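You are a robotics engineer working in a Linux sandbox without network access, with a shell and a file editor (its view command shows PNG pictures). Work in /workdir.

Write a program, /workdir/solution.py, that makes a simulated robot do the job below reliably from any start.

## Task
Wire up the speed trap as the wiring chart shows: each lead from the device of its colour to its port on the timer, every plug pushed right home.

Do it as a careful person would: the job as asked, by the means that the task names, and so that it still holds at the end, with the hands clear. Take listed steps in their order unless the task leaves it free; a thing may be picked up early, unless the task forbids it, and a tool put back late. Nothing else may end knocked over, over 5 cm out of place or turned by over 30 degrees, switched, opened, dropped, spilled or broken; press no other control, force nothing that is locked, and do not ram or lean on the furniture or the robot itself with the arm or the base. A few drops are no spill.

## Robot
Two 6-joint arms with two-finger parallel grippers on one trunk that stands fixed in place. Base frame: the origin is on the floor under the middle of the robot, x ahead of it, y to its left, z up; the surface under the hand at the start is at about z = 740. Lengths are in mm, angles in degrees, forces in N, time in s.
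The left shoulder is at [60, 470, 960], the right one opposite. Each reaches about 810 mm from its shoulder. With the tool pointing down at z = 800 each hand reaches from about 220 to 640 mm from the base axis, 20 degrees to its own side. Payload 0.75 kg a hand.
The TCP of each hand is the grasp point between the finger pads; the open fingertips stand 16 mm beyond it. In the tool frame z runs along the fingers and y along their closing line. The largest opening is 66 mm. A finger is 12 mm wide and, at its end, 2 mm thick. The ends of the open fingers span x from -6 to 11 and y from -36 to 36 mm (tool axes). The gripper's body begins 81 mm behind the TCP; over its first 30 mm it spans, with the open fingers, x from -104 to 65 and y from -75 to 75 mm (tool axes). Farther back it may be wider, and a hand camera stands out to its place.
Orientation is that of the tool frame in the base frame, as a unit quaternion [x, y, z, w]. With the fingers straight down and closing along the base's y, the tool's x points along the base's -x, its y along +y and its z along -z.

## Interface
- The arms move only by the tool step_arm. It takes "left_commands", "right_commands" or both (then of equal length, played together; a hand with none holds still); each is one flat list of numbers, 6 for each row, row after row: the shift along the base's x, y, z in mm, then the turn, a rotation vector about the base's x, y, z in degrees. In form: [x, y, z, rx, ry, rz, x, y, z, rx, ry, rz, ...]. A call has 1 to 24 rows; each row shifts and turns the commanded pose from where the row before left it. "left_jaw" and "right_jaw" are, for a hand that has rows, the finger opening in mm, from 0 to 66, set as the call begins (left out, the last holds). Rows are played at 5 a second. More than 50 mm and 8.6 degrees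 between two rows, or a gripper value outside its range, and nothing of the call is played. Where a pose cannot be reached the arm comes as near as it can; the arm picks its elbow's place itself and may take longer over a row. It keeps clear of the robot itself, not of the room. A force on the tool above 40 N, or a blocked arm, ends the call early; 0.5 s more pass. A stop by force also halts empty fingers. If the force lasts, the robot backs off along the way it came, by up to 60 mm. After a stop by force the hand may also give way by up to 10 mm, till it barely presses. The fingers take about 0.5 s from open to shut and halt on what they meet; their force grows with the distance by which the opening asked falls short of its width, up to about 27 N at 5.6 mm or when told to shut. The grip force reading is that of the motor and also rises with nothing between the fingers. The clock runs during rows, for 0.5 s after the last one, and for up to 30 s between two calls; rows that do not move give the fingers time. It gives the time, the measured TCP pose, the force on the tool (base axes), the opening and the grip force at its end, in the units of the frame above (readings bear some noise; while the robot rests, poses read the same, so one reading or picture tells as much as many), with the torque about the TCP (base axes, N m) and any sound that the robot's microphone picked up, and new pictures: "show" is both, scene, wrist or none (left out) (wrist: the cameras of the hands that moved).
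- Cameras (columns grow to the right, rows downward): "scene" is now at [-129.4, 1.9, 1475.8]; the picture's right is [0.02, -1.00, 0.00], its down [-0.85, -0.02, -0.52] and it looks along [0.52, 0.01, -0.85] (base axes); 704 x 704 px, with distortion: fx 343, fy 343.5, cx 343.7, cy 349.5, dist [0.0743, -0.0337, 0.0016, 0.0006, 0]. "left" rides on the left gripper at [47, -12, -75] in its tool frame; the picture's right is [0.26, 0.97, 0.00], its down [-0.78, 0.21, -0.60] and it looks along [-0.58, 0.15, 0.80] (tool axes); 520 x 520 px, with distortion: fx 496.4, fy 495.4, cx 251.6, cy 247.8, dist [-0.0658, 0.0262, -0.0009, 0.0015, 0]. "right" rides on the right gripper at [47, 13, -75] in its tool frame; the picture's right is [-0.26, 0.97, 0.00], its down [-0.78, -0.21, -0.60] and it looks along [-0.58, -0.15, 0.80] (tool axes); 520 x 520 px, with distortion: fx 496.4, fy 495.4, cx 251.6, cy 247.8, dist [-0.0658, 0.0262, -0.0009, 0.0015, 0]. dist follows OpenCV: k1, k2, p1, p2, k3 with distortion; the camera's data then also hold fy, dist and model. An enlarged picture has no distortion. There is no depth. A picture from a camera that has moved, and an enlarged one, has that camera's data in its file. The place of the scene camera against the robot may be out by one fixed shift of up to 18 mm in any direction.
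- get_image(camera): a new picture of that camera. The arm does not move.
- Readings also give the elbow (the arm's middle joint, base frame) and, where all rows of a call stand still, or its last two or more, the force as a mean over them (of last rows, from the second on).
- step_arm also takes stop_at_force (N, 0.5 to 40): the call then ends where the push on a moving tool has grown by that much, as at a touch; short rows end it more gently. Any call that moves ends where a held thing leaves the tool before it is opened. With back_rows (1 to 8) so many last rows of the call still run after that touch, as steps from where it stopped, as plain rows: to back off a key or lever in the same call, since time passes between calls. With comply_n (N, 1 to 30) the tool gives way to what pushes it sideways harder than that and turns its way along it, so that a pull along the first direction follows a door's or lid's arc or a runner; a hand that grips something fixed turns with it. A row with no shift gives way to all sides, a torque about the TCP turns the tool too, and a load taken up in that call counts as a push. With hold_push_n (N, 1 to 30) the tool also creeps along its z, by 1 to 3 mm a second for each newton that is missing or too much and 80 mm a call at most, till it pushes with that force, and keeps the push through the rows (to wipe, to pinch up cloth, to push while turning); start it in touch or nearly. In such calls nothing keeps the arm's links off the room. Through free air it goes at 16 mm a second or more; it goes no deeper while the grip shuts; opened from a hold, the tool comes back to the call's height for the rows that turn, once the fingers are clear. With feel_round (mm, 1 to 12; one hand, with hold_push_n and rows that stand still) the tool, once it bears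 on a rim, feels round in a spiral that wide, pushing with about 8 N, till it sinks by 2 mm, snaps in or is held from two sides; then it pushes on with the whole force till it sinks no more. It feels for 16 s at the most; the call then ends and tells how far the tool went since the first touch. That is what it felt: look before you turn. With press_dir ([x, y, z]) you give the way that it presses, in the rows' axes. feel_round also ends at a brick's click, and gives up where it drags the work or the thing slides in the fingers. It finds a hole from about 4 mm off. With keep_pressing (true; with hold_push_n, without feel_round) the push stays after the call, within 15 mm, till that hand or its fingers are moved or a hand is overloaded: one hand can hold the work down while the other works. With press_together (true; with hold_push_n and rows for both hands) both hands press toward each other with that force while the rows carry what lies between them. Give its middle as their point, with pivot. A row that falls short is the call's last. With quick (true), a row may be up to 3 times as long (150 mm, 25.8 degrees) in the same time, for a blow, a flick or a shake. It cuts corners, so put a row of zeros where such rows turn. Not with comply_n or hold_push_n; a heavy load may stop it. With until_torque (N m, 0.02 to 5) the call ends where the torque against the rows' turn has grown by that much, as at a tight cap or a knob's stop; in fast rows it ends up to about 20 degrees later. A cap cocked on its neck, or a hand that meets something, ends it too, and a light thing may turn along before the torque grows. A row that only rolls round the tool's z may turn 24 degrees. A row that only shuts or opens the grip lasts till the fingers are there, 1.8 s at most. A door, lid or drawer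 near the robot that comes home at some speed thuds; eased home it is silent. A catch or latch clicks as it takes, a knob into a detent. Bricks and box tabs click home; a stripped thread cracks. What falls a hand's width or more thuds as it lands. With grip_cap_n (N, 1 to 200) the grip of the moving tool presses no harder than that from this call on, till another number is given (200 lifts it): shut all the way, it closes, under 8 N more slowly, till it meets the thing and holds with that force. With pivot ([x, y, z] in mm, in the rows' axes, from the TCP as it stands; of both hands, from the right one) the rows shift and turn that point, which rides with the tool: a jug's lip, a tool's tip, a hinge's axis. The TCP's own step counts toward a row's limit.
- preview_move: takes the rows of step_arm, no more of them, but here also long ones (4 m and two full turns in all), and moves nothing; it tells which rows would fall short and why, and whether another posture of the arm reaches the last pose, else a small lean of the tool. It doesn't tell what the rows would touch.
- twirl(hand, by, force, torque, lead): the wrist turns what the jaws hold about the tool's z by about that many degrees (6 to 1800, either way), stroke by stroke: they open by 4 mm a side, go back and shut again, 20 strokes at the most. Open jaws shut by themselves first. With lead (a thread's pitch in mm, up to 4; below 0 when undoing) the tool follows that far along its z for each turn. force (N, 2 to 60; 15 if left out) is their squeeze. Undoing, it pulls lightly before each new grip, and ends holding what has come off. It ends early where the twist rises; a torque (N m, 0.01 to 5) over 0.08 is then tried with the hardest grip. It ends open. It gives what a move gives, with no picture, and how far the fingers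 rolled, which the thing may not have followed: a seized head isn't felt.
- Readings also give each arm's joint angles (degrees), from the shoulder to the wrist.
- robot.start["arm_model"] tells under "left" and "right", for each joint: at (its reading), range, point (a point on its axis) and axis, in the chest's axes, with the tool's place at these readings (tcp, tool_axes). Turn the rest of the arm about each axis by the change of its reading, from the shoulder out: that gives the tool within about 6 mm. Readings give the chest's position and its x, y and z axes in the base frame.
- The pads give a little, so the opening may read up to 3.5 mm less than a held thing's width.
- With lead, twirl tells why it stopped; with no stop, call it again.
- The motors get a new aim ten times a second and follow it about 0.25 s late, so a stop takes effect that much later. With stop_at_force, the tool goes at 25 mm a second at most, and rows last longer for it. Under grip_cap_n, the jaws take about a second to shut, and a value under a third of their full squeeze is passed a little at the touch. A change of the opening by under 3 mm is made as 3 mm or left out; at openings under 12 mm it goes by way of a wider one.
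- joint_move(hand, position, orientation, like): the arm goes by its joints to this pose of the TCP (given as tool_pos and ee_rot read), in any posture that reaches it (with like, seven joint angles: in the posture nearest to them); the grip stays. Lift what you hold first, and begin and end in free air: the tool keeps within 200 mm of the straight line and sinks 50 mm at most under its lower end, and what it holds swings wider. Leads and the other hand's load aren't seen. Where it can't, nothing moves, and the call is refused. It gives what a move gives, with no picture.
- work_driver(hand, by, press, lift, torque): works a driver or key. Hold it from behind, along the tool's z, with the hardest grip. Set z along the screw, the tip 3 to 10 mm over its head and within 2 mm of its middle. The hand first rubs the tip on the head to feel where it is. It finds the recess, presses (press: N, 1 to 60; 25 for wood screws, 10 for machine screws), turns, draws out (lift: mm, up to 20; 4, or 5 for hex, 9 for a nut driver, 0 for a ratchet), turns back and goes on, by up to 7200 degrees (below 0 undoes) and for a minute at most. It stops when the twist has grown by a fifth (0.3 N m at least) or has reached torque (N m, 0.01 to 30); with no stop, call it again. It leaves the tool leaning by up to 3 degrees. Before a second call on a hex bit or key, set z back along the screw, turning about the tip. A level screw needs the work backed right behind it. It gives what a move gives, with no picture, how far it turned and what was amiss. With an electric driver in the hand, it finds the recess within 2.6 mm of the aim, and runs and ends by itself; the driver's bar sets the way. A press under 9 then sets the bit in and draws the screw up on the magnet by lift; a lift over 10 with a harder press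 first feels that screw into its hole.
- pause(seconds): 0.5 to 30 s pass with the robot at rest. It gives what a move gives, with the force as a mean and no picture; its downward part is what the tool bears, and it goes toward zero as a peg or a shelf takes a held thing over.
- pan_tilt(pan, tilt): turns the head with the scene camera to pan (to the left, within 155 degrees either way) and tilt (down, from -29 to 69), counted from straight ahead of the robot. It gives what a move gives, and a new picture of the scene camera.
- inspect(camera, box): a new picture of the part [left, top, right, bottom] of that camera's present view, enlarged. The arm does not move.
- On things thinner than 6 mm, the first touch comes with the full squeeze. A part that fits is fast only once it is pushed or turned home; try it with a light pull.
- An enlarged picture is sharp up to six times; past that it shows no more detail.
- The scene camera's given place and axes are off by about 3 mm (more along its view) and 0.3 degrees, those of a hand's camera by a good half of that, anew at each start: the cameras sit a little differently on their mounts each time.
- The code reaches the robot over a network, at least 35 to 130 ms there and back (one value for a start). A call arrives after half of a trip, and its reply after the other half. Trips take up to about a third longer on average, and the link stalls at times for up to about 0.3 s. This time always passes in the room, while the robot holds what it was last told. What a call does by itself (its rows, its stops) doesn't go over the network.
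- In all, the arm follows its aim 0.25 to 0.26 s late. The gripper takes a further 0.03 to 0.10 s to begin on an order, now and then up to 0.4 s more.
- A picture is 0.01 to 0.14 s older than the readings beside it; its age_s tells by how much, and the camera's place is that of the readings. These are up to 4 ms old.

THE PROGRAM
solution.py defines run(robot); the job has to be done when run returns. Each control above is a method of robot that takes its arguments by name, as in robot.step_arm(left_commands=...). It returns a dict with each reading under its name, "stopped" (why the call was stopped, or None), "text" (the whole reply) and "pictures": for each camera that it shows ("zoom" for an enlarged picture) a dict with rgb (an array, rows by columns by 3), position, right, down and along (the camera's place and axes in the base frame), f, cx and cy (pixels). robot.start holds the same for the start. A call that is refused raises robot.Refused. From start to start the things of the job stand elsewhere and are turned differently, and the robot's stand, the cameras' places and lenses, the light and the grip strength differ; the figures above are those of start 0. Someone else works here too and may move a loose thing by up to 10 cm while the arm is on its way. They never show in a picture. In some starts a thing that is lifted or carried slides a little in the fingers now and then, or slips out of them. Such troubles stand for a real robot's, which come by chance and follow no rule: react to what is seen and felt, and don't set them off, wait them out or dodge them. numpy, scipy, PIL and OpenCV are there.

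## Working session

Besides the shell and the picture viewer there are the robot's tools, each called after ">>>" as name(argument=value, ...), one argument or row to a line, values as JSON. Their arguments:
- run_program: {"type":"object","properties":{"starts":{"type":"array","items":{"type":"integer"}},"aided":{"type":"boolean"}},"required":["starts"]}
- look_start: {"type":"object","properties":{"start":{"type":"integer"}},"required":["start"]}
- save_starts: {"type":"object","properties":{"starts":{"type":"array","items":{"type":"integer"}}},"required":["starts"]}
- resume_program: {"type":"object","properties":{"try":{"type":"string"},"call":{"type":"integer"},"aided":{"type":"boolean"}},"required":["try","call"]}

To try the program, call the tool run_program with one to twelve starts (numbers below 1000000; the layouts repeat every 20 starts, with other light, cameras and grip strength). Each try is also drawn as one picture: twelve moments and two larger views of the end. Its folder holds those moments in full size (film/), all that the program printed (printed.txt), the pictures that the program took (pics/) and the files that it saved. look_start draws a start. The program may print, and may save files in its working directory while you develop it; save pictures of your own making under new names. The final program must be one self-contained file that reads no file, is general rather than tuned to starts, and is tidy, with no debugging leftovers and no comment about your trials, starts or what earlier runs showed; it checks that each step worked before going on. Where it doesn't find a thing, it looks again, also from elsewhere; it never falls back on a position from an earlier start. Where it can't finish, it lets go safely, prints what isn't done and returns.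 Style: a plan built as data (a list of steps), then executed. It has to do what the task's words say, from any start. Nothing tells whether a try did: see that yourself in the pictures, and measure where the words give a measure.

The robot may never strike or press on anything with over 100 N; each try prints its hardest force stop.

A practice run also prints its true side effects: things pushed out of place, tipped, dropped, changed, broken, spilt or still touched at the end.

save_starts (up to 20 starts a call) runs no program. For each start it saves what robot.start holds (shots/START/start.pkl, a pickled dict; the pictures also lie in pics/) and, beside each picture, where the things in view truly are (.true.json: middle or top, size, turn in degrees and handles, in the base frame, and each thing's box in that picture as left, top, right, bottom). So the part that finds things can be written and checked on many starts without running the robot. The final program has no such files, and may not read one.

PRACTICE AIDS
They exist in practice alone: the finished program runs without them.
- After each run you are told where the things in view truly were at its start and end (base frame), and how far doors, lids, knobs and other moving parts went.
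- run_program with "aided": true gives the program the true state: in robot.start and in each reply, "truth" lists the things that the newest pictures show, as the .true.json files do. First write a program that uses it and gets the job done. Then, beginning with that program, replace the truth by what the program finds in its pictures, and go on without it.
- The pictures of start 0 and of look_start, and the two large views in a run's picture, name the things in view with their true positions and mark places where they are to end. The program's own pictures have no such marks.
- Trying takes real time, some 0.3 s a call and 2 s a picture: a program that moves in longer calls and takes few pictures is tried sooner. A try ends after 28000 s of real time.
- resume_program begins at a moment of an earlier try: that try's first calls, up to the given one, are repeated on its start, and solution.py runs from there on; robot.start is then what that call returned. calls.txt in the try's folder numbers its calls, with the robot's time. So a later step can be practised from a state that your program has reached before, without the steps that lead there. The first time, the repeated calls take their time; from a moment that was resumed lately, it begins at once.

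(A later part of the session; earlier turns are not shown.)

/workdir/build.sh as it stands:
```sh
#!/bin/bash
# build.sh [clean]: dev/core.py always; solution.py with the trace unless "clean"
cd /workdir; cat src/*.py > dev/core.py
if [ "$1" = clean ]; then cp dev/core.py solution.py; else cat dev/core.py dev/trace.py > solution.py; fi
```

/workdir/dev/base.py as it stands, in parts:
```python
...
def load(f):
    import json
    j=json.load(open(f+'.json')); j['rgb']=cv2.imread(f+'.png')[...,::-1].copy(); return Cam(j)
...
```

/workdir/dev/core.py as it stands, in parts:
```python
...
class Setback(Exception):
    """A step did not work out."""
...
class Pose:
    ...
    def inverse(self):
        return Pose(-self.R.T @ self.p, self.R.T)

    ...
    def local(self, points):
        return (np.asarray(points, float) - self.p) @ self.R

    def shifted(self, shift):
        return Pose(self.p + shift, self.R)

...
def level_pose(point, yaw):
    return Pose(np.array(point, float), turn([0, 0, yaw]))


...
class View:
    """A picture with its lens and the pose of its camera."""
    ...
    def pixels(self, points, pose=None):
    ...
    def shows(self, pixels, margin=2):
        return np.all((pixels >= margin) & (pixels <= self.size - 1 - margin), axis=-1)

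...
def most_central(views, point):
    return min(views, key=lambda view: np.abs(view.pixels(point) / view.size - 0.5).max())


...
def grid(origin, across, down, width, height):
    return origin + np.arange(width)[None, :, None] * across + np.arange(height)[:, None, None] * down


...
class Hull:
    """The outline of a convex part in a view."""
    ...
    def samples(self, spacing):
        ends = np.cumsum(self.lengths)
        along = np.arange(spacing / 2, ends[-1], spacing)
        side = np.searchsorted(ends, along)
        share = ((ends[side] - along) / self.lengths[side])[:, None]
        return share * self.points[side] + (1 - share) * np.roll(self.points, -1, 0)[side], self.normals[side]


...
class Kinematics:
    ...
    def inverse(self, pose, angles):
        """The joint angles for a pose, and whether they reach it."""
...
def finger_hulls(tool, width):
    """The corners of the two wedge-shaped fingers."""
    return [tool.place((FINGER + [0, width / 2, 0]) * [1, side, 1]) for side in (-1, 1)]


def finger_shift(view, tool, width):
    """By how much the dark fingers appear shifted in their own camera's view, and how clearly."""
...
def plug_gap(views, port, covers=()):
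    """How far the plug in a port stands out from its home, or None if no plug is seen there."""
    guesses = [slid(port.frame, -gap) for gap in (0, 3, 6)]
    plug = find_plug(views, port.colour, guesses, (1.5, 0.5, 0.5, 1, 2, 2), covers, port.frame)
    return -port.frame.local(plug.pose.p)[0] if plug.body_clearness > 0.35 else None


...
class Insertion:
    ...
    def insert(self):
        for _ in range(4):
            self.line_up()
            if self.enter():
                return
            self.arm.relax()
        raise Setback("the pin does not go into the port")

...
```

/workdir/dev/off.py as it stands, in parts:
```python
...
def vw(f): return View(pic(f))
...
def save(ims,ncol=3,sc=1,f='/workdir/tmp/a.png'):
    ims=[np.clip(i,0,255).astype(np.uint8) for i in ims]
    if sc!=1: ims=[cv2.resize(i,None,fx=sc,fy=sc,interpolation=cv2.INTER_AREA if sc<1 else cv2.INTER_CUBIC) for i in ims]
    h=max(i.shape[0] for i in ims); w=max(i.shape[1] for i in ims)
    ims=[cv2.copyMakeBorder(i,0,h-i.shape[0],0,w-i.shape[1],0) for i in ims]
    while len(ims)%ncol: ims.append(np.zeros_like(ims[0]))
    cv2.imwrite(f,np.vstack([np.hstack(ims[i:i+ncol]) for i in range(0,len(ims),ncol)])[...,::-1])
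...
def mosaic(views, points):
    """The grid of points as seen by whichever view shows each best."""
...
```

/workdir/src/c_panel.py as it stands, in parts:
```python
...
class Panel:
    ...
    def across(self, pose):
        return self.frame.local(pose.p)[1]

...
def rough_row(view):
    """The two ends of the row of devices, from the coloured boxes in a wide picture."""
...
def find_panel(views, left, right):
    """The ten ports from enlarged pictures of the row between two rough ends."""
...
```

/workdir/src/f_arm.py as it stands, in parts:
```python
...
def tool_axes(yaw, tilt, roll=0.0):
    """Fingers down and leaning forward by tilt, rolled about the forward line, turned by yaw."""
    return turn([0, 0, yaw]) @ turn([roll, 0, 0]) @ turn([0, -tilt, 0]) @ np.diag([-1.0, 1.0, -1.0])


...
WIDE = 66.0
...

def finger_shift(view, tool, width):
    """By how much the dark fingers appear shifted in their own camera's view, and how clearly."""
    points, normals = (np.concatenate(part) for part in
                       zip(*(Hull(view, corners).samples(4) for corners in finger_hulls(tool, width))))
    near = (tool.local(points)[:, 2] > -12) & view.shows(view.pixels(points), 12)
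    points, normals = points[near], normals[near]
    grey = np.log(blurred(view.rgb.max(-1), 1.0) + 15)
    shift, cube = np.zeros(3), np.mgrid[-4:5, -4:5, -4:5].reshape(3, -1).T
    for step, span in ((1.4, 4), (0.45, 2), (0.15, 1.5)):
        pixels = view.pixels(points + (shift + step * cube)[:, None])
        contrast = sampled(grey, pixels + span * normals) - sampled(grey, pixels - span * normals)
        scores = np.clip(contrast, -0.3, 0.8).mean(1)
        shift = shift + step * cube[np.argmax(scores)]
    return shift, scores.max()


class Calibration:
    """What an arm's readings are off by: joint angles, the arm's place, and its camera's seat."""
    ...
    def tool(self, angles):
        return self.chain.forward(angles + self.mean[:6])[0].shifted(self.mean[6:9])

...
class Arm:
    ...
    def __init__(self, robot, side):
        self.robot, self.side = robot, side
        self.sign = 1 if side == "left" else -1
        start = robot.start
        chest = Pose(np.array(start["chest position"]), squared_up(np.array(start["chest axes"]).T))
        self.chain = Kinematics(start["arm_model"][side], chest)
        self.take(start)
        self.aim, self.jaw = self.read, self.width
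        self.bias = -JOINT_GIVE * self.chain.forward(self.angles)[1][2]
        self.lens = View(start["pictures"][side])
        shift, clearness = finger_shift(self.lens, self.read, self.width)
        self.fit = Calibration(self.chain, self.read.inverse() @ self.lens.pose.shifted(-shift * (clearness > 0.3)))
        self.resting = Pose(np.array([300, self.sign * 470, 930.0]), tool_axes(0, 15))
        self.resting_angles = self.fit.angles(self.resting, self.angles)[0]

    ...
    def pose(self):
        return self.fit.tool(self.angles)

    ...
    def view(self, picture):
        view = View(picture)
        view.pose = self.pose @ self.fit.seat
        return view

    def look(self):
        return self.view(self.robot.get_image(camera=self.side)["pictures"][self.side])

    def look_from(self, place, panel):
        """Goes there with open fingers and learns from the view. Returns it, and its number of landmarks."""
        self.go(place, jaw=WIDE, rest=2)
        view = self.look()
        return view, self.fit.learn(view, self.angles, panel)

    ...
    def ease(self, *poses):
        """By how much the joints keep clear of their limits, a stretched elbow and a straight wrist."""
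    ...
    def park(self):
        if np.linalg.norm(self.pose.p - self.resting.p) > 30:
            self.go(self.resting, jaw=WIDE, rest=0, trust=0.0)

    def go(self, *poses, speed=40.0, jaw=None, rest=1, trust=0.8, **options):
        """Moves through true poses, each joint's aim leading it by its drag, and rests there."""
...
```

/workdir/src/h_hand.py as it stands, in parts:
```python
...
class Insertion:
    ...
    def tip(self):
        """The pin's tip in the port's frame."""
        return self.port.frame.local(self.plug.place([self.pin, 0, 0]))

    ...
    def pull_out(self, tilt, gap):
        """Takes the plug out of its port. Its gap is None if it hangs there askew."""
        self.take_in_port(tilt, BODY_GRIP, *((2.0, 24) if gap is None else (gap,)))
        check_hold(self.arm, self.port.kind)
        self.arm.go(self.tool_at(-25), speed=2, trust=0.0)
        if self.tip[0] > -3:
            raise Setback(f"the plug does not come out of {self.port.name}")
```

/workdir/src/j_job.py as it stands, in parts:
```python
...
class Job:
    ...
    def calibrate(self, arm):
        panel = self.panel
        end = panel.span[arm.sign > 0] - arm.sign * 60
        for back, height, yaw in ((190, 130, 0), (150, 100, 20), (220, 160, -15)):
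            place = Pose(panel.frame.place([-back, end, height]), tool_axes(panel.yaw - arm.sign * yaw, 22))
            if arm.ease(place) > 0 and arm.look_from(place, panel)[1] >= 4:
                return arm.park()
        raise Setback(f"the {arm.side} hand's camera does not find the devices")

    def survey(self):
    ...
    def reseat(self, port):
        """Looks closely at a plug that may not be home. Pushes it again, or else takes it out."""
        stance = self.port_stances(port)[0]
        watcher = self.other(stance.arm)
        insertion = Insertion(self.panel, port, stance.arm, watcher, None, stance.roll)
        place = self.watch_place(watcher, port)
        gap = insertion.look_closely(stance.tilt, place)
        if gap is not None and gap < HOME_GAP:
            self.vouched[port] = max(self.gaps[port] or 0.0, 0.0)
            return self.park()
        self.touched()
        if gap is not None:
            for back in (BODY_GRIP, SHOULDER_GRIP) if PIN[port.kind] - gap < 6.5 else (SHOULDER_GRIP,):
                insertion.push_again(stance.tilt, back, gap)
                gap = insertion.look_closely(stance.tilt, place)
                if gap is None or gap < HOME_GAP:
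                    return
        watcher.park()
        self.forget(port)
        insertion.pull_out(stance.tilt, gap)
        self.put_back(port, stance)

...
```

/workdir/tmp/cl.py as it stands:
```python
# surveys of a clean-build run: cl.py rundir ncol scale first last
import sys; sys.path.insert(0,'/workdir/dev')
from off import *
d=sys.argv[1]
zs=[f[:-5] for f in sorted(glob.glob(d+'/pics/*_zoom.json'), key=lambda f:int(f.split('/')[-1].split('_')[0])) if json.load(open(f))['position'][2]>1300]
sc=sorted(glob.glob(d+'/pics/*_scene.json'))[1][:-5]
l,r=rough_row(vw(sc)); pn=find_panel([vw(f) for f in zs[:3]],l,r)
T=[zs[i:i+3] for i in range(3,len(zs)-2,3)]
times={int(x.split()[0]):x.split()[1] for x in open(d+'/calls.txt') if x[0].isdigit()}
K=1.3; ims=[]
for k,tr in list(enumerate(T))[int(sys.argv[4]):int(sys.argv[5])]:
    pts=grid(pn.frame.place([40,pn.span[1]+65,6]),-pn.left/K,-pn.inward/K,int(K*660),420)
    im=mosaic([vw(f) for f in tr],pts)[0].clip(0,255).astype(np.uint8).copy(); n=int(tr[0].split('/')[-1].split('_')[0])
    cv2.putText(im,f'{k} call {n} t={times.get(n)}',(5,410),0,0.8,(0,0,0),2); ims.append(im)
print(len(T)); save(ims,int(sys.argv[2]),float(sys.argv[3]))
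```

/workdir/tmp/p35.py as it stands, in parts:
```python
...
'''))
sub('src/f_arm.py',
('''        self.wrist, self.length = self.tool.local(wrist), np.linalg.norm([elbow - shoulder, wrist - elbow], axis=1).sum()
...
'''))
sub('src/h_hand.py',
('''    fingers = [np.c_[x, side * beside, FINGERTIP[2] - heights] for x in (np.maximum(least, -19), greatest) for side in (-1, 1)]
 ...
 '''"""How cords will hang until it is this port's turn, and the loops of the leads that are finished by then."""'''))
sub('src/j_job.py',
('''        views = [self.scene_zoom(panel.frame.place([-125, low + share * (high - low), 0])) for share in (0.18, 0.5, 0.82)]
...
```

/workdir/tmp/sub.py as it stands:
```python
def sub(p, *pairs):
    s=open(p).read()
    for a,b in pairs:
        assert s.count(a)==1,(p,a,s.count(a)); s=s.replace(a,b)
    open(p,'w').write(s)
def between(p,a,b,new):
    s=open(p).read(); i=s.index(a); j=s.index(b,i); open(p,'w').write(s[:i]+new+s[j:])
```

```bash
cd /workdir && cat > tmp/fs.py <<'EOF'
import sys; sys.path.insert(0,'/workdir/dev')
from off import *
class Rb: pass
ims=[]
for s in sorted(int(x.split('/')[1]) for x in glob.glob('shots/*/start.pkl')):
    st=pickle.load(open(f'shots/{s}/start.pkl','rb')); out=[]
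    for side in ('left','right'):
        v=View(st['pictures'][side]); read=Pose(np.array(st[f'{side}_tool_pos'],float),Rotation.from_quat(st[f'{side}_ee_rot']).as_matrix())
        sh,c=finger_shift(v,read,st[f'{side}_gripper_width']); out+= [read.R.T@sh, round(float(c),2), (read.inverse()@v.pose).p]
        if s==3137:
            im=v.rgb.astype(np.uint8).copy()
            for h in finger_hulls(read.shifted(sh),st[f'{side}_gripper_width']): cv2.polylines(im,[Hull(v,h).pixels.astype(np.int32)],True,(0,255,255),1)
            for h in finger_hulls(read,st[f'{side}_gripper_width']): cv2.polylines(im,[Hull(v,h).pixels.astype(np.int32)],True,(255,0,0),1)
            ims.append(im)
    print(s,*out)
d='runs/034_start3137/pics/'
ims+=[vw(d+f).rgb for f in ('008_left','020_left')]
save(ims,2,1.4)
EOF
sleep 5; python3 tmp/fs.py
```

```text
0 [ 1.27  1.41 -1.52] 0.64 [ 48.24 -11.53 -76.14] [0.74 2.36 0.33] 0.68 [ 47.65  13.98 -75.49]
1 [ 1.27 -2.13 -2.51] 0.67 [ 47.88 -13.14 -75.85] [ 1.12 -1.7  -0.77] 0.73 [ 48.18  12.43 -75.1 ]
2 [-1.1  -0.29 -0.61] 0.7 [ 46.82 -11.42 -76.05] [-4.21  0.59  1.06] 0.7 [ 46.02  13.72 -75.57]
3 [ 3.43  0.62 -2.6 ] 0.64 [ 47.39 -11.18 -76.18] [-0.96  1.4   0.33] 0.65 [ 46.12  13.97 -75.4 ]
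4 [-3.29  1.52  3.22] 0.56 [ 46.52 -11.09 -76.24] [-2.18  3.41  1.48] 0.73 [ 45.72  13.77 -75.16]
5 [ 1.41 -2.49 -0.95] 0.45 [ 47.32 -13.49 -76.25] [-0.3   1.09 -0.37] 0.71 [ 48.33  11.29 -75.05]
6 [ 0.31 -0.43 -1.4 ] 0.65 [ 48.13 -12.68 -75.78] [ 2.19  2.15 -0.96] 0.69 [ 48.52  12.73 -75.3 ]
7 [-1.39  0.31 -0.81] 0.59 [ 45.61 -13.07 -76.35] [ 0.18 -1.43 -1.98] 0.71 [ 45.91  11.13 -75.31]
8 [-0.81 -1.55  0.32] 0.72 [ 47.98 -13.18 -75.88] [-0.47 -0.42  3.1 ] 0.74 [ 48.53  12.49 -75.17]
9 [-1.11  1.4   1.55] 0.6 [ 48.21 -11.83 -75.99] [ 3.42  1.09 -1.98] 0.66 [ 47.9   13.83 -75.32]
10 [ 4.22 -1.99 -1.82] 0.64 [ 47.99 -12.73 -75.86] [-0.32 -1.53  1.86] 0.68 [ 48.35  12.54 -75.15]
11 [ 1.1  -2.35 -0.31] 0.64 [ 48.21 -12.89 -76.02] [-0.81 -0.57  2.5 ] 0.71 [ 48.14  12.93 -75.1 ]
12 [-2.17 -0.81  1.47] 0.7 [ 47.19 -13.68 -75.95] [ 1.86 -0.95 -0.42] 0.71 [ 47.95  11.59 -74.96]
13 [ 0.01 -0.29 -1.05] 0.53 [ 47.36 -13.82 -76.18] [ 1.1  -0.45  0.02] 0.72 [ 48.21  11.44 -75.19]
14 [-0.94 -1.23 -1.72] 0.73 [ 47.48 -13.33 -76.36] [-0.01 -1.08  1.42] 0.75 [ 48.35  11.94 -75.19]
15 [-1.57 -1.72  1.81] 0.68 [ 46.64 -13.68 -76.31] [ 2.07 -1.57 -1.72] 0.72 [ 47.71  11.04 -75.28]
16 [-2.96 -2.    0.25] 0.64 [ 46.34 -13.43 -76.28] [ 0.79 -1.22  1.97] 0.64 [ 46.74  10.82 -75.19]
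17 [-2.5  -1.54 -0.49] 0.5 [ 46.59 -14.03 -76.23] [ 1.12 -3.09  0.35] 0.57 [ 47.69  10.73 -75.28]
18 [ 0.95 -0.15  0.01] 0.68 [ 48.   -11.43 -76.35] [-0.3   0.    0.45] 0.67 [ 46.97  13.92 -75.43]
19 [-0.93 -2.02 -2.53] 0.65 [ 46.01 -12.87 -76.1 ] [-0.6  -0.95  0.45] 0.68 [ 45.73  11.67 -75.3 ]
3137 [-4.76  2.89  7.96] 0.35 [ 46.17 -12.79 -76.37] [ 1.1  -1.09  0.47] 0.66 [ 46.28  11.27 -75.28]
```

View /workdir/tmp/a.png

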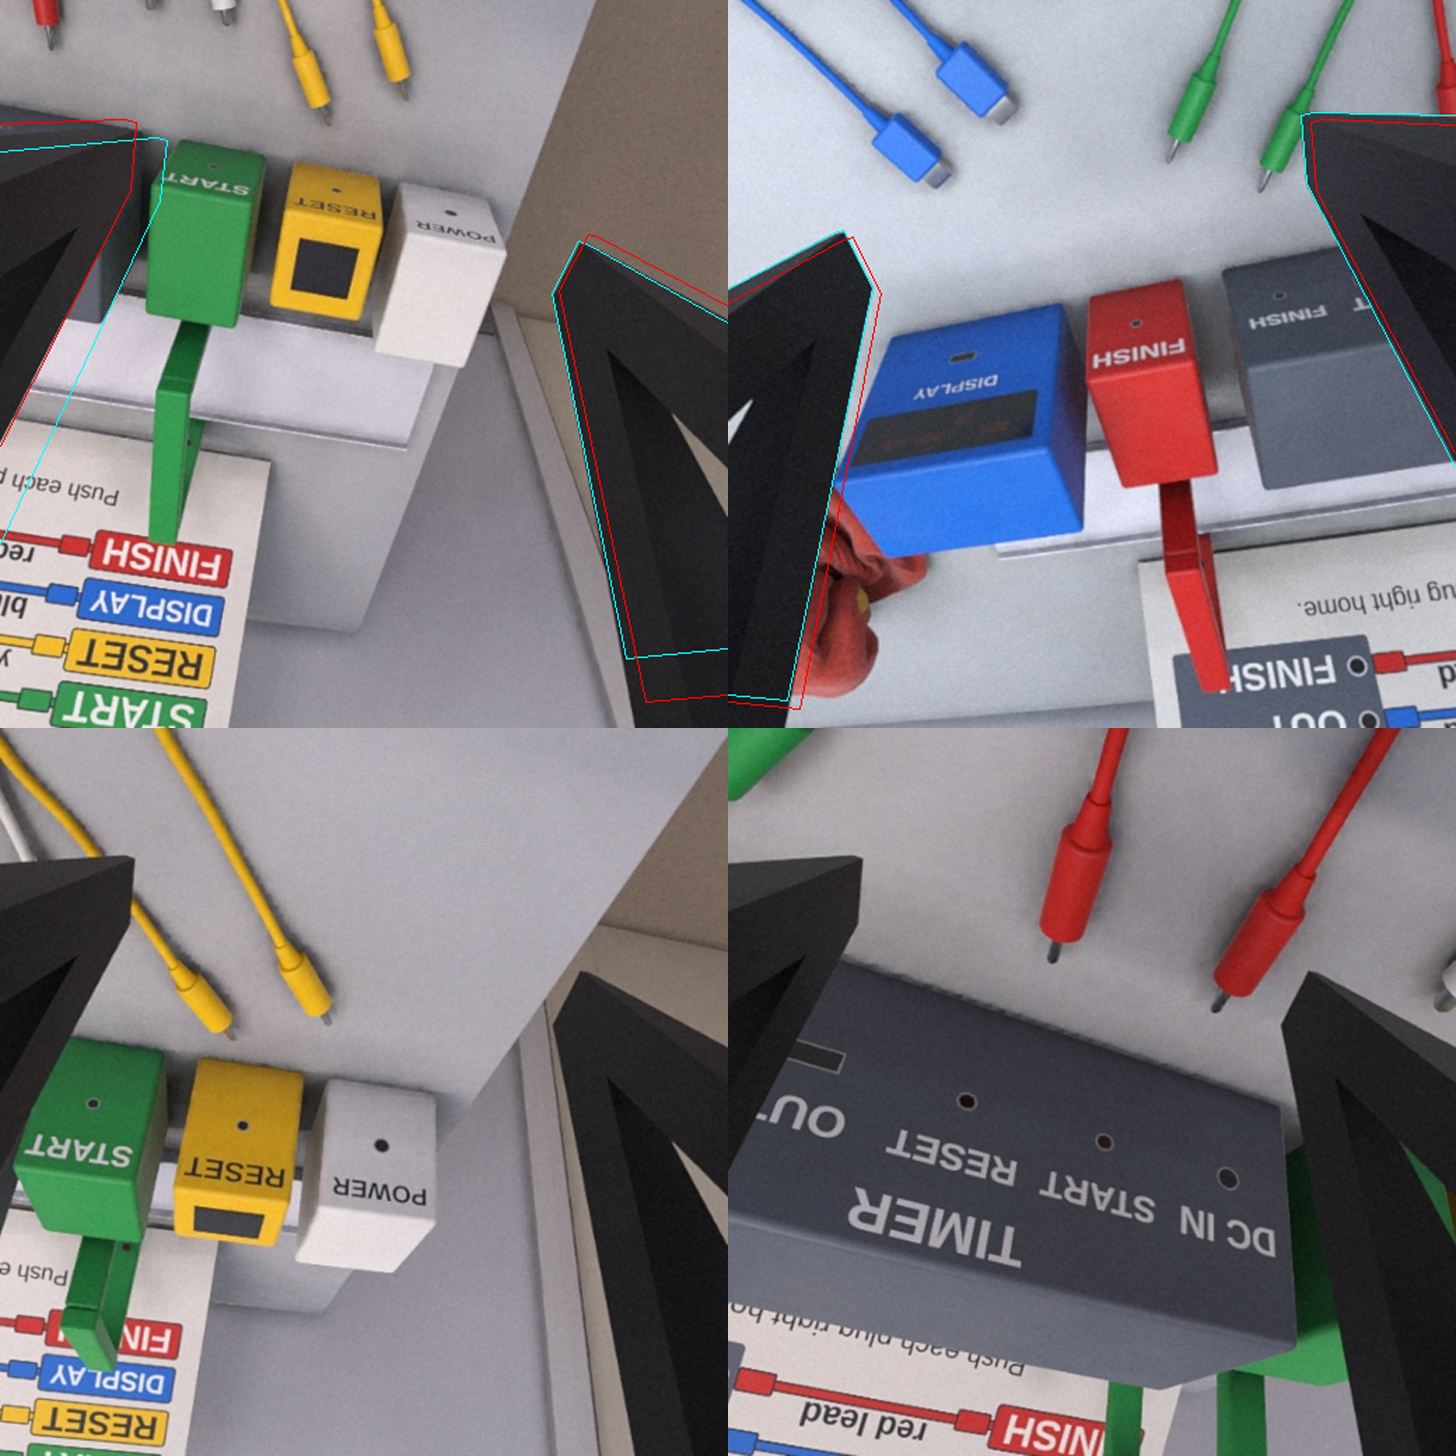

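```bash
cd /workdir && cat > tmp/fs2.py <<'EOF'
import sys; sys.path.insert(0,'/workdir/dev')
from off import *
I=Pose(np.zeros(3),np.eye(3))
def mount_of(s,side):
    st=pickle.load(open(f'shots/{s%20}/start.pkl','rb')); v=View(st['pictures'][side])
    read=Pose(np.array(st[f'{side}_tool_pos'],float),Rotation.from_quat(st[f'{side}_ee_rot']).as_matrix())
    return read.inverse()@v.pose
for d in sorted(glob.glob('runs/033_*')+glob.glob('runs/034_*')):
    s=int(d.split('start')[1])
    for side in ('left','right'):
        fs=sorted(glob.glob(f'{d}/pics/*_{side}.png'))[:12]; m=mount_of(s,side); vs=[vw(f) for f in fs]; res=[]
        for v in vs: v.pose=m; res.append(finger_shift(v,I,65.9))
        good=[i for i,r in enumerate(res) if r[1]>0.33 or i==0]
        v=vw(fs[0]); v.pose=m
        v.rgb=np.max([vs[i].rgb for i in good],0); ref=finger_shift(v,I,65.9)
        v.rgb=np.max([vs[i].rgb for i in (0,1)],0); two=finger_shift(v,I,65.9)
        print(s,side,len(good),'ref',ref[0],'%.2f'%ref[1],'| start',res[0][0]-ref[0],'%.2f'%res[0][1],'| cal',res[1][0]-ref[0],'%.2f'%res[1][1],'| both',two[0]-ref[0],'%.2f'%two[1])
EOF
python3 tmp/fs2.py
```

```text
2000 left 7 ref [-1.1  -0.6  -2.15] 0.69 | start [0. 0. 0.] 0.61 | cal [0. 0. 0.] 0.64 | both [0. 0. 0.] 0.67
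2000 right 9 ref [-1.85  2.   -0.65] 0.76 | start [0.   0.   0.15] 0.69 | cal [0.   0.   0.15] 0.63 | both [0.   0.   0.15] 0.72
2021 left 6 ref [-0.3  0.8 -1.1] 0.74 | start [0.   0.   0.15] 0.63 | cal [0. 0. 0.] 0.65 | both [0. 0. 0.] 0.67
2021 right 9 ref [1.85 0.15 2.55] 0.71 | start [0. 0. 0.] 0.71 | cal [ 0.    0.   -0.05] 0.67 | both [ 0.    0.   -0.05] 0.73
2043 left 6 ref [-2.8  2.5  1.4] 0.77 | start [ 0.   -0.15  0.45] 0.74 | cal [-0.15  0.    0.8 ] 0.69 | both [ 0.   -0.15  0.3 ] 0.77
2043 right 10 ref [-1.7   1.55 -1.25] 0.77 | start [0. 0. 0.] 0.71 | cal [0. 0. 0.] 0.68 | both [0. 0. 0.] 0.72
2064 left 6 ref [-3.4   0.3  -1.15] 0.72 | start [ 0.15  0.   -0.1 ] 0.53 | cal [ 0.15  0.   -0.1 ] 0.66 | both [ 0.15  0.   -0.1 ] 0.67
2064 right 12 ref [-1.1   2.05  3.1 ] 0.72 | start [0. 0. 0.] 0.71 | cal [0. 0. 0.] 0.70 | both [0. 0. 0.] 0.72
2085 left 8 ref [ 1.7  -1.25 -0.45] 0.74 | start [0.   0.   0.15] 0.49 | cal [0. 0. 0.] 0.68 | both [0.   0.   0.15] 0.66
2085 right 8 ref [ 0.95 -1.85  0.3 ] 0.65 | start [-0.15  0.    0.3 ] 0.60 | cal [-0.15  0.    0.45] 0.59 | both [-0.15  0.    0.45] 0.62
2106 left 7 ref [-1.85 -0.3  -0.35] 0.72 | start [0.  0.  0.2] 0.59 | cal [0.   0.   0.15] 0.66 | both [0.   0.   0.15] 0.68
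2106 right 8 ref [ 3.25 -1.1  -0.75] 0.74 | start [0.   0.   0.15] 0.74 | cal [0. 0. 0.] 0.65 | both [0. 0. 0.] 0.71
2128 left 8 ref [ 2.35  0.3  -2.05] 0.74 | start [0.   0.   0.15] 0.59 | cal [ 0.15  0.   -0.3 ] 0.65 | both [0. 0. 0.] 0.66
2128 right 10 ref [ 3.9  -1.25 -2.35] 0.73 | start [-0.15  0.    0.45] 0.72 | cal [-0.15  0.    0.45] 0.71 | both [-0.15  0.    0.45] 0.72
2149 left 5 ref [ 3.25  0.6  -0.95] 0.72 | start [0.   0.   0.05] 0.62 | cal [0. 0. 0.] 0.67 | both [0. 0. 0.] 0.68
2149 right 12 ref [-1.85  1.85  1.4 ] 0.72 | start [0. 0. 0.] 0.65 | cal [0. 0. 0.] 0.69 | both [0. 0. 0.] 0.69
2171 left 7 ref [-0.15 -1.4  -1.45] 0.75 | start [0.   0.   0.05] 0.50 | cal [0.   0.15 0.2 ] 0.65 | both [0.  0.  0.2] 0.69
2171 right 9 ref [0.95 0.75 4.65] 0.75 | start [ 0.    0.   -0.15] 0.66 | cal [0. 0. 0.] 0.70 | both [0. 0. 0.] 0.71
2195 left 7 ref [ 0.15 -0.95 -4.95] 0.72 | start [0.  0.  0.1] 0.52 | cal [0. 0. 0.] 0.69 | both [0.   0.   0.15] 0.71
2195 right 8 ref [-0.15 -0.6   0.45] 0.72 | start [0. 0. 0.] 0.70 | cal [0. 0. 0.] 0.68 | both [0. 0. 0.] 0.70
2216 left 6 ref [-2.65  0.3   0.45] 0.72 | start [ 0.   -0.15  0.  ] 0.63 | cal [0.   0.   0.15] 0.65 | both [0.   0.   0.15] 0.65
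2216 right 8 ref [-1.85 -1.55  2.75] 0.68 | start [ 0.    0.   -0.15] 0.66 | cal [0. 0. 0.] 0.61 | both [0. 0. 0.] 0.67
3002 left 7 ref [-1.7  1.4  0.6] 0.75 | start [0.   0.   0.15] 0.56 | cal [0. 0. 0.] 0.68 | both [0.   0.   0.15] 0.65
3002 right 9 ref [-0.15  1.25  1.2 ] 0.68 | start [-0.15  0.    0.35] 0.68 | cal [-0.15  0.    0.35] 0.66 | both [-0.15  0.    0.35] 0.67
3027 left 7 ref [-0.8 -0.8  0.8] 0.74 | start [0.   0.   0.15] 0.61 | cal [ 0.15  0.   -0.15] 0.74 | both [ 0.15  0.   -0.15] 0.74
3027 right 8 ref [-4.65 -1.25  3.7 ] 0.75 | start [0. 0. 0.] 0.73 | cal [0. 0. 0.] 0.70 | both [0. 0. 0.] 0.73
3050 left 7 ref [ 0.6  -0.6  -2.45] 0.73 | start [ 0.15  0.   -0.15] 0.63 | cal [ 0.15  0.   -0.3 ] 0.66 | both [0.15 0.   0.  ] 0.65
3050 right 10 ref [0.3  0.8  0.45] 0.71 | start [0. 0. 0.] 0.63 | cal [0. 0. 0.] 0.61 | both [0. 0. 0.] 0.65
3072 left 6 ref [-0.8  0.6  1.1] 0.73 | start [0. 0. 0.] 0.60 | cal [0. 0. 0.] 0.60 | both [0. 0. 0.] 0.64
3072 right 10 ref [ 1.25 -0.45  0.45] 0.72 | start [0. 0. 0.] 0.68 | cal [ 0.15 -0.15 -0.45] 0.64 | both [ 0.15 -0.15 -0.45] 0.69
3093 left 6 ref [ 0.6  -0.3  -1.35] 0.75 | start [0.  0.  0.3] 0.65 | cal [0.   0.   0.15] 0.66 | both [0.   0.   0.15] 0.70
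3093 right 9 ref [-0.3  0.8 -0.5] 0.71 | start [-0.15  0.    0.35] 0.67 | cal [-0.15  0.    0.3 ] 0.65 | both [ 0.   -0.05  0.  ] 0.68
3114 left 8 ref [-1.7  -0.15 -0.8 ] 0.77 | start [0.   0.   0.15] 0.60 | cal [0.   0.   0.15] 0.67 | both [0.   0.   0.15] 0.68
3114 right 8 ref [-0.15 -3.1   0.95] 0.73 | start [0. 0. 0.] 0.73 | cal [-0.15  0.    0.3 ] 0.67 | both [0. 0. 0.] 0.74
3137 left 8 ref [-0.95 -1.7   0.35] 0.70 | start [-0.15  0.   -0.  ] 0.41 | cal [ 0.  0. -0.] 0.66 | both [ 0.  0. -0.] 0.65
3137 right 12 ref [ 2.8  -1.85 -0.3 ] 0.73 | start [-0.15  0.    0.45] 0.67 | cal [-0.15  0.    0.45] 0.65 | both [-0.15  0.    0.45] 0.68
3158 left 8 ref [ 0.45  1.1  -1.55] 0.74 | start [0.  0.  0.2] 0.65 | cal [0.  0.  0.2] 0.69 | both [0.  0.  0.2] 0.67
3158 right 10 ref [0.45 1.85 0.95] 0.76 | start [-0.15  0.    0.45] 0.74 | cal [-0.15  0.    0.6 ] 0.68 | both [0.   0.   0.15] 0.73
3179 left 10 ref [-2.2  0.  -1.5] 0.73 | start [ 0.05 -0.15  0.05] 0.72 | cal [ 0.15 -0.15 -0.3 ] 0.71 | both [ 0.2  -0.15 -0.4 ] 0.75
3179 right 8 ref [-3.1  0.3  1.4] 0.75 | start [ 0.15  0.   -0.15] 0.72 | cal [ 0.15  0.   -0.15] 0.74 | both [ 0.15  0.   -0.15] 0.77
3181 left 6 ref [ 0.95 -0.8   1.4 ] 0.67 | start [ 0.15  0.   -0.15] 0.61 | cal [ 0.15  0.   -0.15] 0.60 | both [ 0.15  0.   -0.15] 0.64
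3181 right 9 ref [-1.55 -0.3   2.65] 0.71 | start [ 0.15 -0.15 -0.15] 0.72 | cal [ 0.15 -0.15 -0.15] 0.70 | both [ 0.15 -0.15 -0.15] 0.73
3206 left 7 ref [ 2.95 -2.   -3.6 ] 0.74 | start [0.   0.   0.05] 0.62 | cal [0.   0.15 0.2 ] 0.62 | both [0.   0.   0.05] 0.68
3206 right 8 ref [0.6 1.1 0.2] 0.73 | start [0. 0. 0.] 0.67 | cal [0. 0. 0.] 0.66 | both [0. 0. 0.] 0.71
```

```bash
cd /workdir && cat > tmp/p36.py <<'EOF'
import sys; sys.path.insert(0, 'tmp')
from sub import sub
sub('src/f_arm.py',
('''def finger_shift(view, tool, width):
    """By how much the dark fingers appear shifted in their own camera's view, and how clearly."""
    points, normals = (np.concatenate(part) for part in
                       zip(*(Hull(view, corners).samples(4) for corners in finger_hulls(tool, width))))
    near = (tool.local(points)[:, 2] > -12) & view.shows(view.pixels(points), 12)
''', '''def finger_shift(view, width):
    """By how much the dark fingers appear shifted in a view whose pose is given in the tool's frame, and how clearly."""
    hulls = [Hull(view, corners) for corners in finger_hulls(level_pose([0, 0, 0], 0), width)]
    points, normals = (np.concatenate(part) for part in zip(*(hull.samples(4) for hull in hulls)))
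    near = (points[:, 2] > -12) & view.shows(view.pixels(points), 12)
'''),
('''        shift, clearness = finger_shift(self.lens, self.read, self.width)
        self.fit = Calibration(self.chain, self.read.inverse() @ self.lens.pose.shifted(-shift * (clearness > 0.3)))
''', '''        self.lens.pose = self.read.inverse() @ self.lens.pose
        self.fit = Calibration(self.chain, self.lens.pose)
'''),
('''    def look_from(self, place, panel):
''', '''    def find_fingers(self, places):
        """Finds the camera's seat from where it shows the open fingers. The brightest of several views
        leaves out the dark things behind them."""
        self.lens.rgb = self.look().rgb
        for place in places:
            self.go(place, jaw=WIDE, rest=2)
            self.lens.rgb = np.maximum(self.lens.rgb, self.look().rgb)
            shift, clearness = finger_shift(self.lens, self.width)
            self.fit.mount = self.lens.pose.shifted(-shift * (clearness > 0.3))
            if clearness > 0.55:
                return

    def look_from(self, place, panel):
'''))
sub('src/j_job.py',
('''        for back, height, yaw in ((190, 130, 0), (150, 100, 20), (220, 160, -15)):
            place = Pose(panel.frame.place([-back, end, height]), tool_axes(panel.yaw - arm.sign * yaw, 22))
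            if arm.ease(place) > 0 and arm.look_from(place, panel)[1] >= 4:
                return arm.park()
        raise Setback(f"the {arm.side} hand's camera does not find the devices")
''', '''        places = [Pose(panel.frame.place([-back, end, height]), tool_axes(panel.yaw - arm.sign * yaw, 22))
                  for back, height, yaw in ((190, 130, 0), (150, 100, 20), (220, 160, -15))]
        places = [place for place in places if arm.ease(place) > 0]
        arm.find_fingers(places)
        if not any(arm.look_from(place, panel)[1] >= 4 for place in places):
            raise Setback(f"the {arm.side} hand's camera does not find the devices")
        arm.park()
'''))
sub('src/f_arm.py', ('''"""By how much the dark fingers appear shifted in a view whose pose is given in the tool's frame, and how clearly."""''',
 '''"""By how much the dark fingers appear shifted in a view posed in the tool's frame, and how clearly."""'''))
EOF
python3 tmp/cl.py runs/034_start3137 3 0.65 18 35; python3 tmp/p36.py; grep -n "lens\." src/*.py
```

```text
35
src/f_arm.py:131:        self.lens.pose = self.read.inverse() @ self.lens.pose
src/f_arm.py:132:        self.fit = Calibration(self.chain, self.lens.pose)
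src/f_arm.py:172:        self.lens.rgb = self.look().rgb
src/f_arm.py:175:            self.lens.rgb = np.maximum(self.lens.rgb, self.look().rgb)
src/f_arm.py:177:            self.fit.mount = self.lens.pose.shifted(-shift * (clearness > 0.3))
src/f_arm.py:194:        half = max(half_width * self.lens.focal[0] / camera.local(point)[2], self.lens.size[0] / 12)
src/f_arm.py:195:        middle = np.clip(self.lens.pixels(point, camera), half, self.lens.size - half)
```

View /workdir/tmp/a.png

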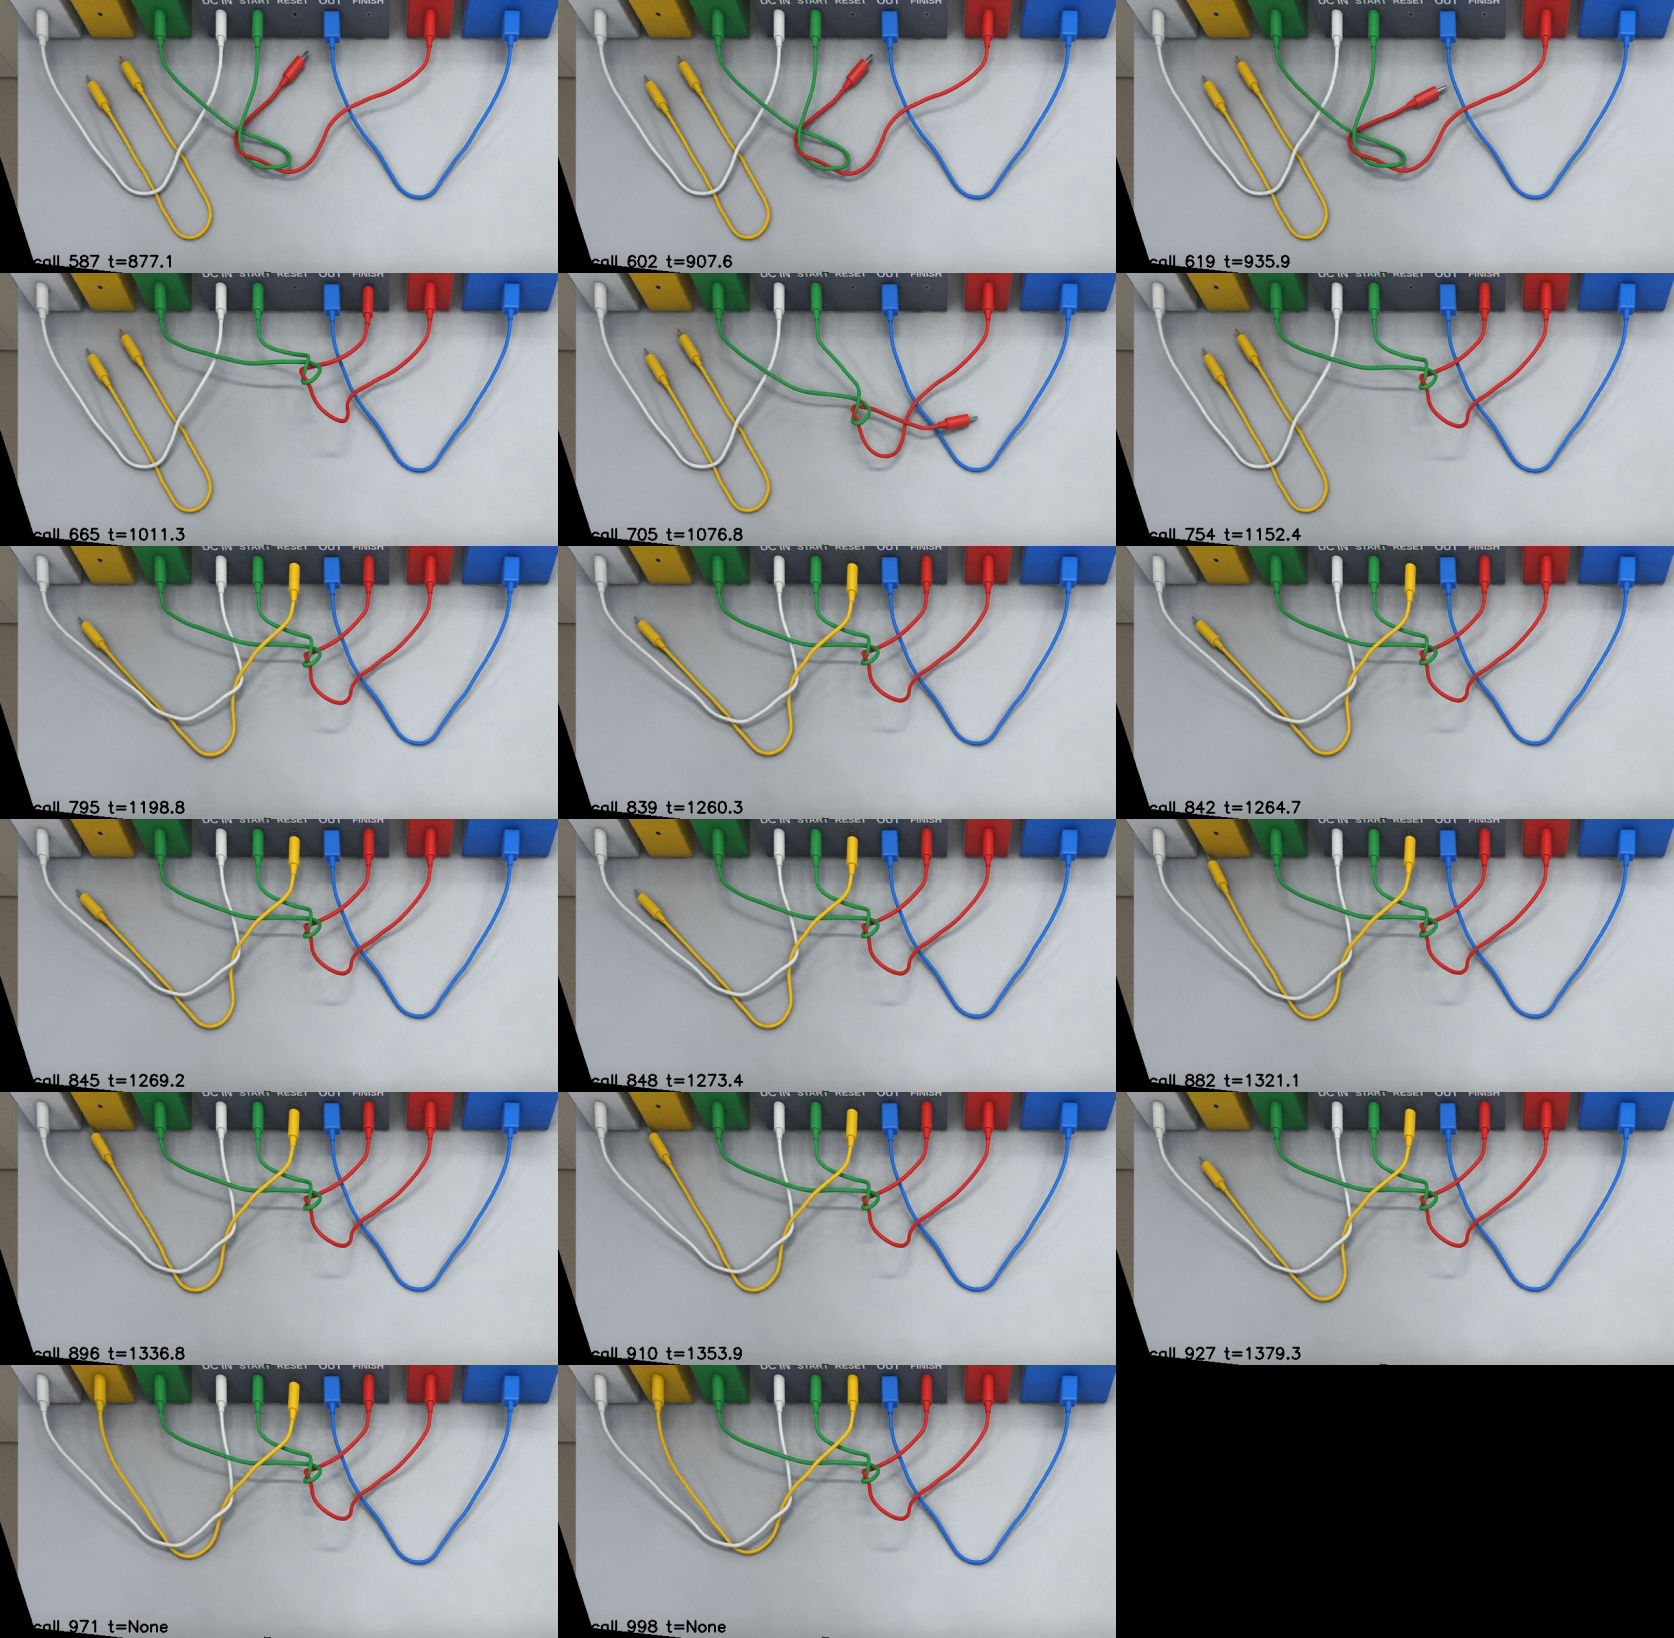

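```bash
cd /workdir && cat > tmp/p37.py <<'EOF'
import sys; sys.path.insert(0, 'tmp')
from sub import sub
sub('src/h_hand.py',
('''        """Takes the plug out of its port. Its gap is None if it hangs there askew."""''',
 '''        """Takes the plug out of its port, and tells whether it came. Its gap is None if it hangs there askew."""'''),
('''        if self.tip[0] > -3:
            raise Setback(f"the plug does not come out of {self.port.name}")
''', '''        return self.tip[0] < -3
'''))
sub('src/j_job.py',
('''        insertion.pull_out(stance.tilt, gap)
''', '''        if not insertion.pull_out(stance.tilt, gap):
            self.gaps[port] = gap
            raise Setback(f"the plug does not come out of {port.name}")
'''))
EOF
python3 tmp/p37.py; ./build.sh clean; cat > tmp/fin.py <<'EOF'
# final gaps + close-ups of clean-build runs: fin.py rundirs...
import sys; sys.path.insert(0,'/workdir/dev')
from off import *
ims=[]
for d in sys.argv[1:]:
    key=lambda f:int(f.split('/')[-1].split('_')[0])
    zs=[f[:-5] for f in sorted(glob.glob(d+'/pics/*_zoom.json'), key=key) if json.load(open(f))['position'][2]>1300]
    sc=sorted(glob.glob(d+'/pics/*_scene.json'))[1][:-5]
    l,r=rough_row(vw(sc)); pn=find_panel([vw(f) for f in zs[:3]],l,r); vs=[vw(f) for f in zs[-3:]]
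    ps=sorted(pn.ports.values(),key=lambda p:-pn.across(p.frame))
    g=[plug_gap([most_central(vs,p.frame.p)],p) for p in ps]
    print(d[-5:],' '.join('%5s'%(None if x is None else round(x,1)) for x in g))
    K=2.6; pts=grid(pn.frame.place([14,pn.span[1]+25,34]),-pn.left/K,-pn.inward/K,int(K*585),int(K*56))
    im=mosaic(vs,pts)[0].clip(0,255).astype(np.uint8).copy(); cv2.putText(im,d.split('start')[1],(75,135),0,0.7,(0,0,0),2); ims.append(im)
save(ims,1,1)
EOF
python3 tmp/fin.py runs/034_*
```

```text
t3002  -0.3   0.1   0.0  -0.6  -0.5  -0.6  -0.6  -0.0  -0.4  -0.5
t3027  -0.4  -0.3  -0.3  -0.5   0.0  -0.6  -0.4  -0.4  -0.3   0.1
t3050  -0.4  -0.3  -0.2  -0.4  -0.4  -0.5  -0.3  -0.1   0.1  -0.3
t3072  -0.4   0.4  -0.3  -0.5  -0.4  -0.2   0.3  -0.0  -0.3  -0.3
t3093  -0.3  -0.3   0.3  -0.5   0.0  -0.6  -0.0  -0.5  -0.4  -0.4
t3114  -0.3  -0.3  -0.3  -0.5  -0.3  -0.7  -0.5  -0.0  -0.2  -0.5
t3137   0.2   0.0  -0.3  -0.3   0.0   0.2   0.4   0.1   0.3  -0.2
t3158  -0.3  -0.3  -0.2  -0.5  -0.4  -0.6  -0.4   0.1  -0.2  -0.3
t3179  -0.4  -0.4  -0.2  -0.5  -0.3  -0.4  -0.5  -0.5  -0.5  -0.5
t3181  -0.4  -0.3  -0.1  -0.5  -0.4  -0.6  -0.4  -0.3  -0.2  -0.3
t3206   0.1  -0.4  -0.3  -0.4  -0.3  -0.5  -0.5  -0.5   0.1  -0.5
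```

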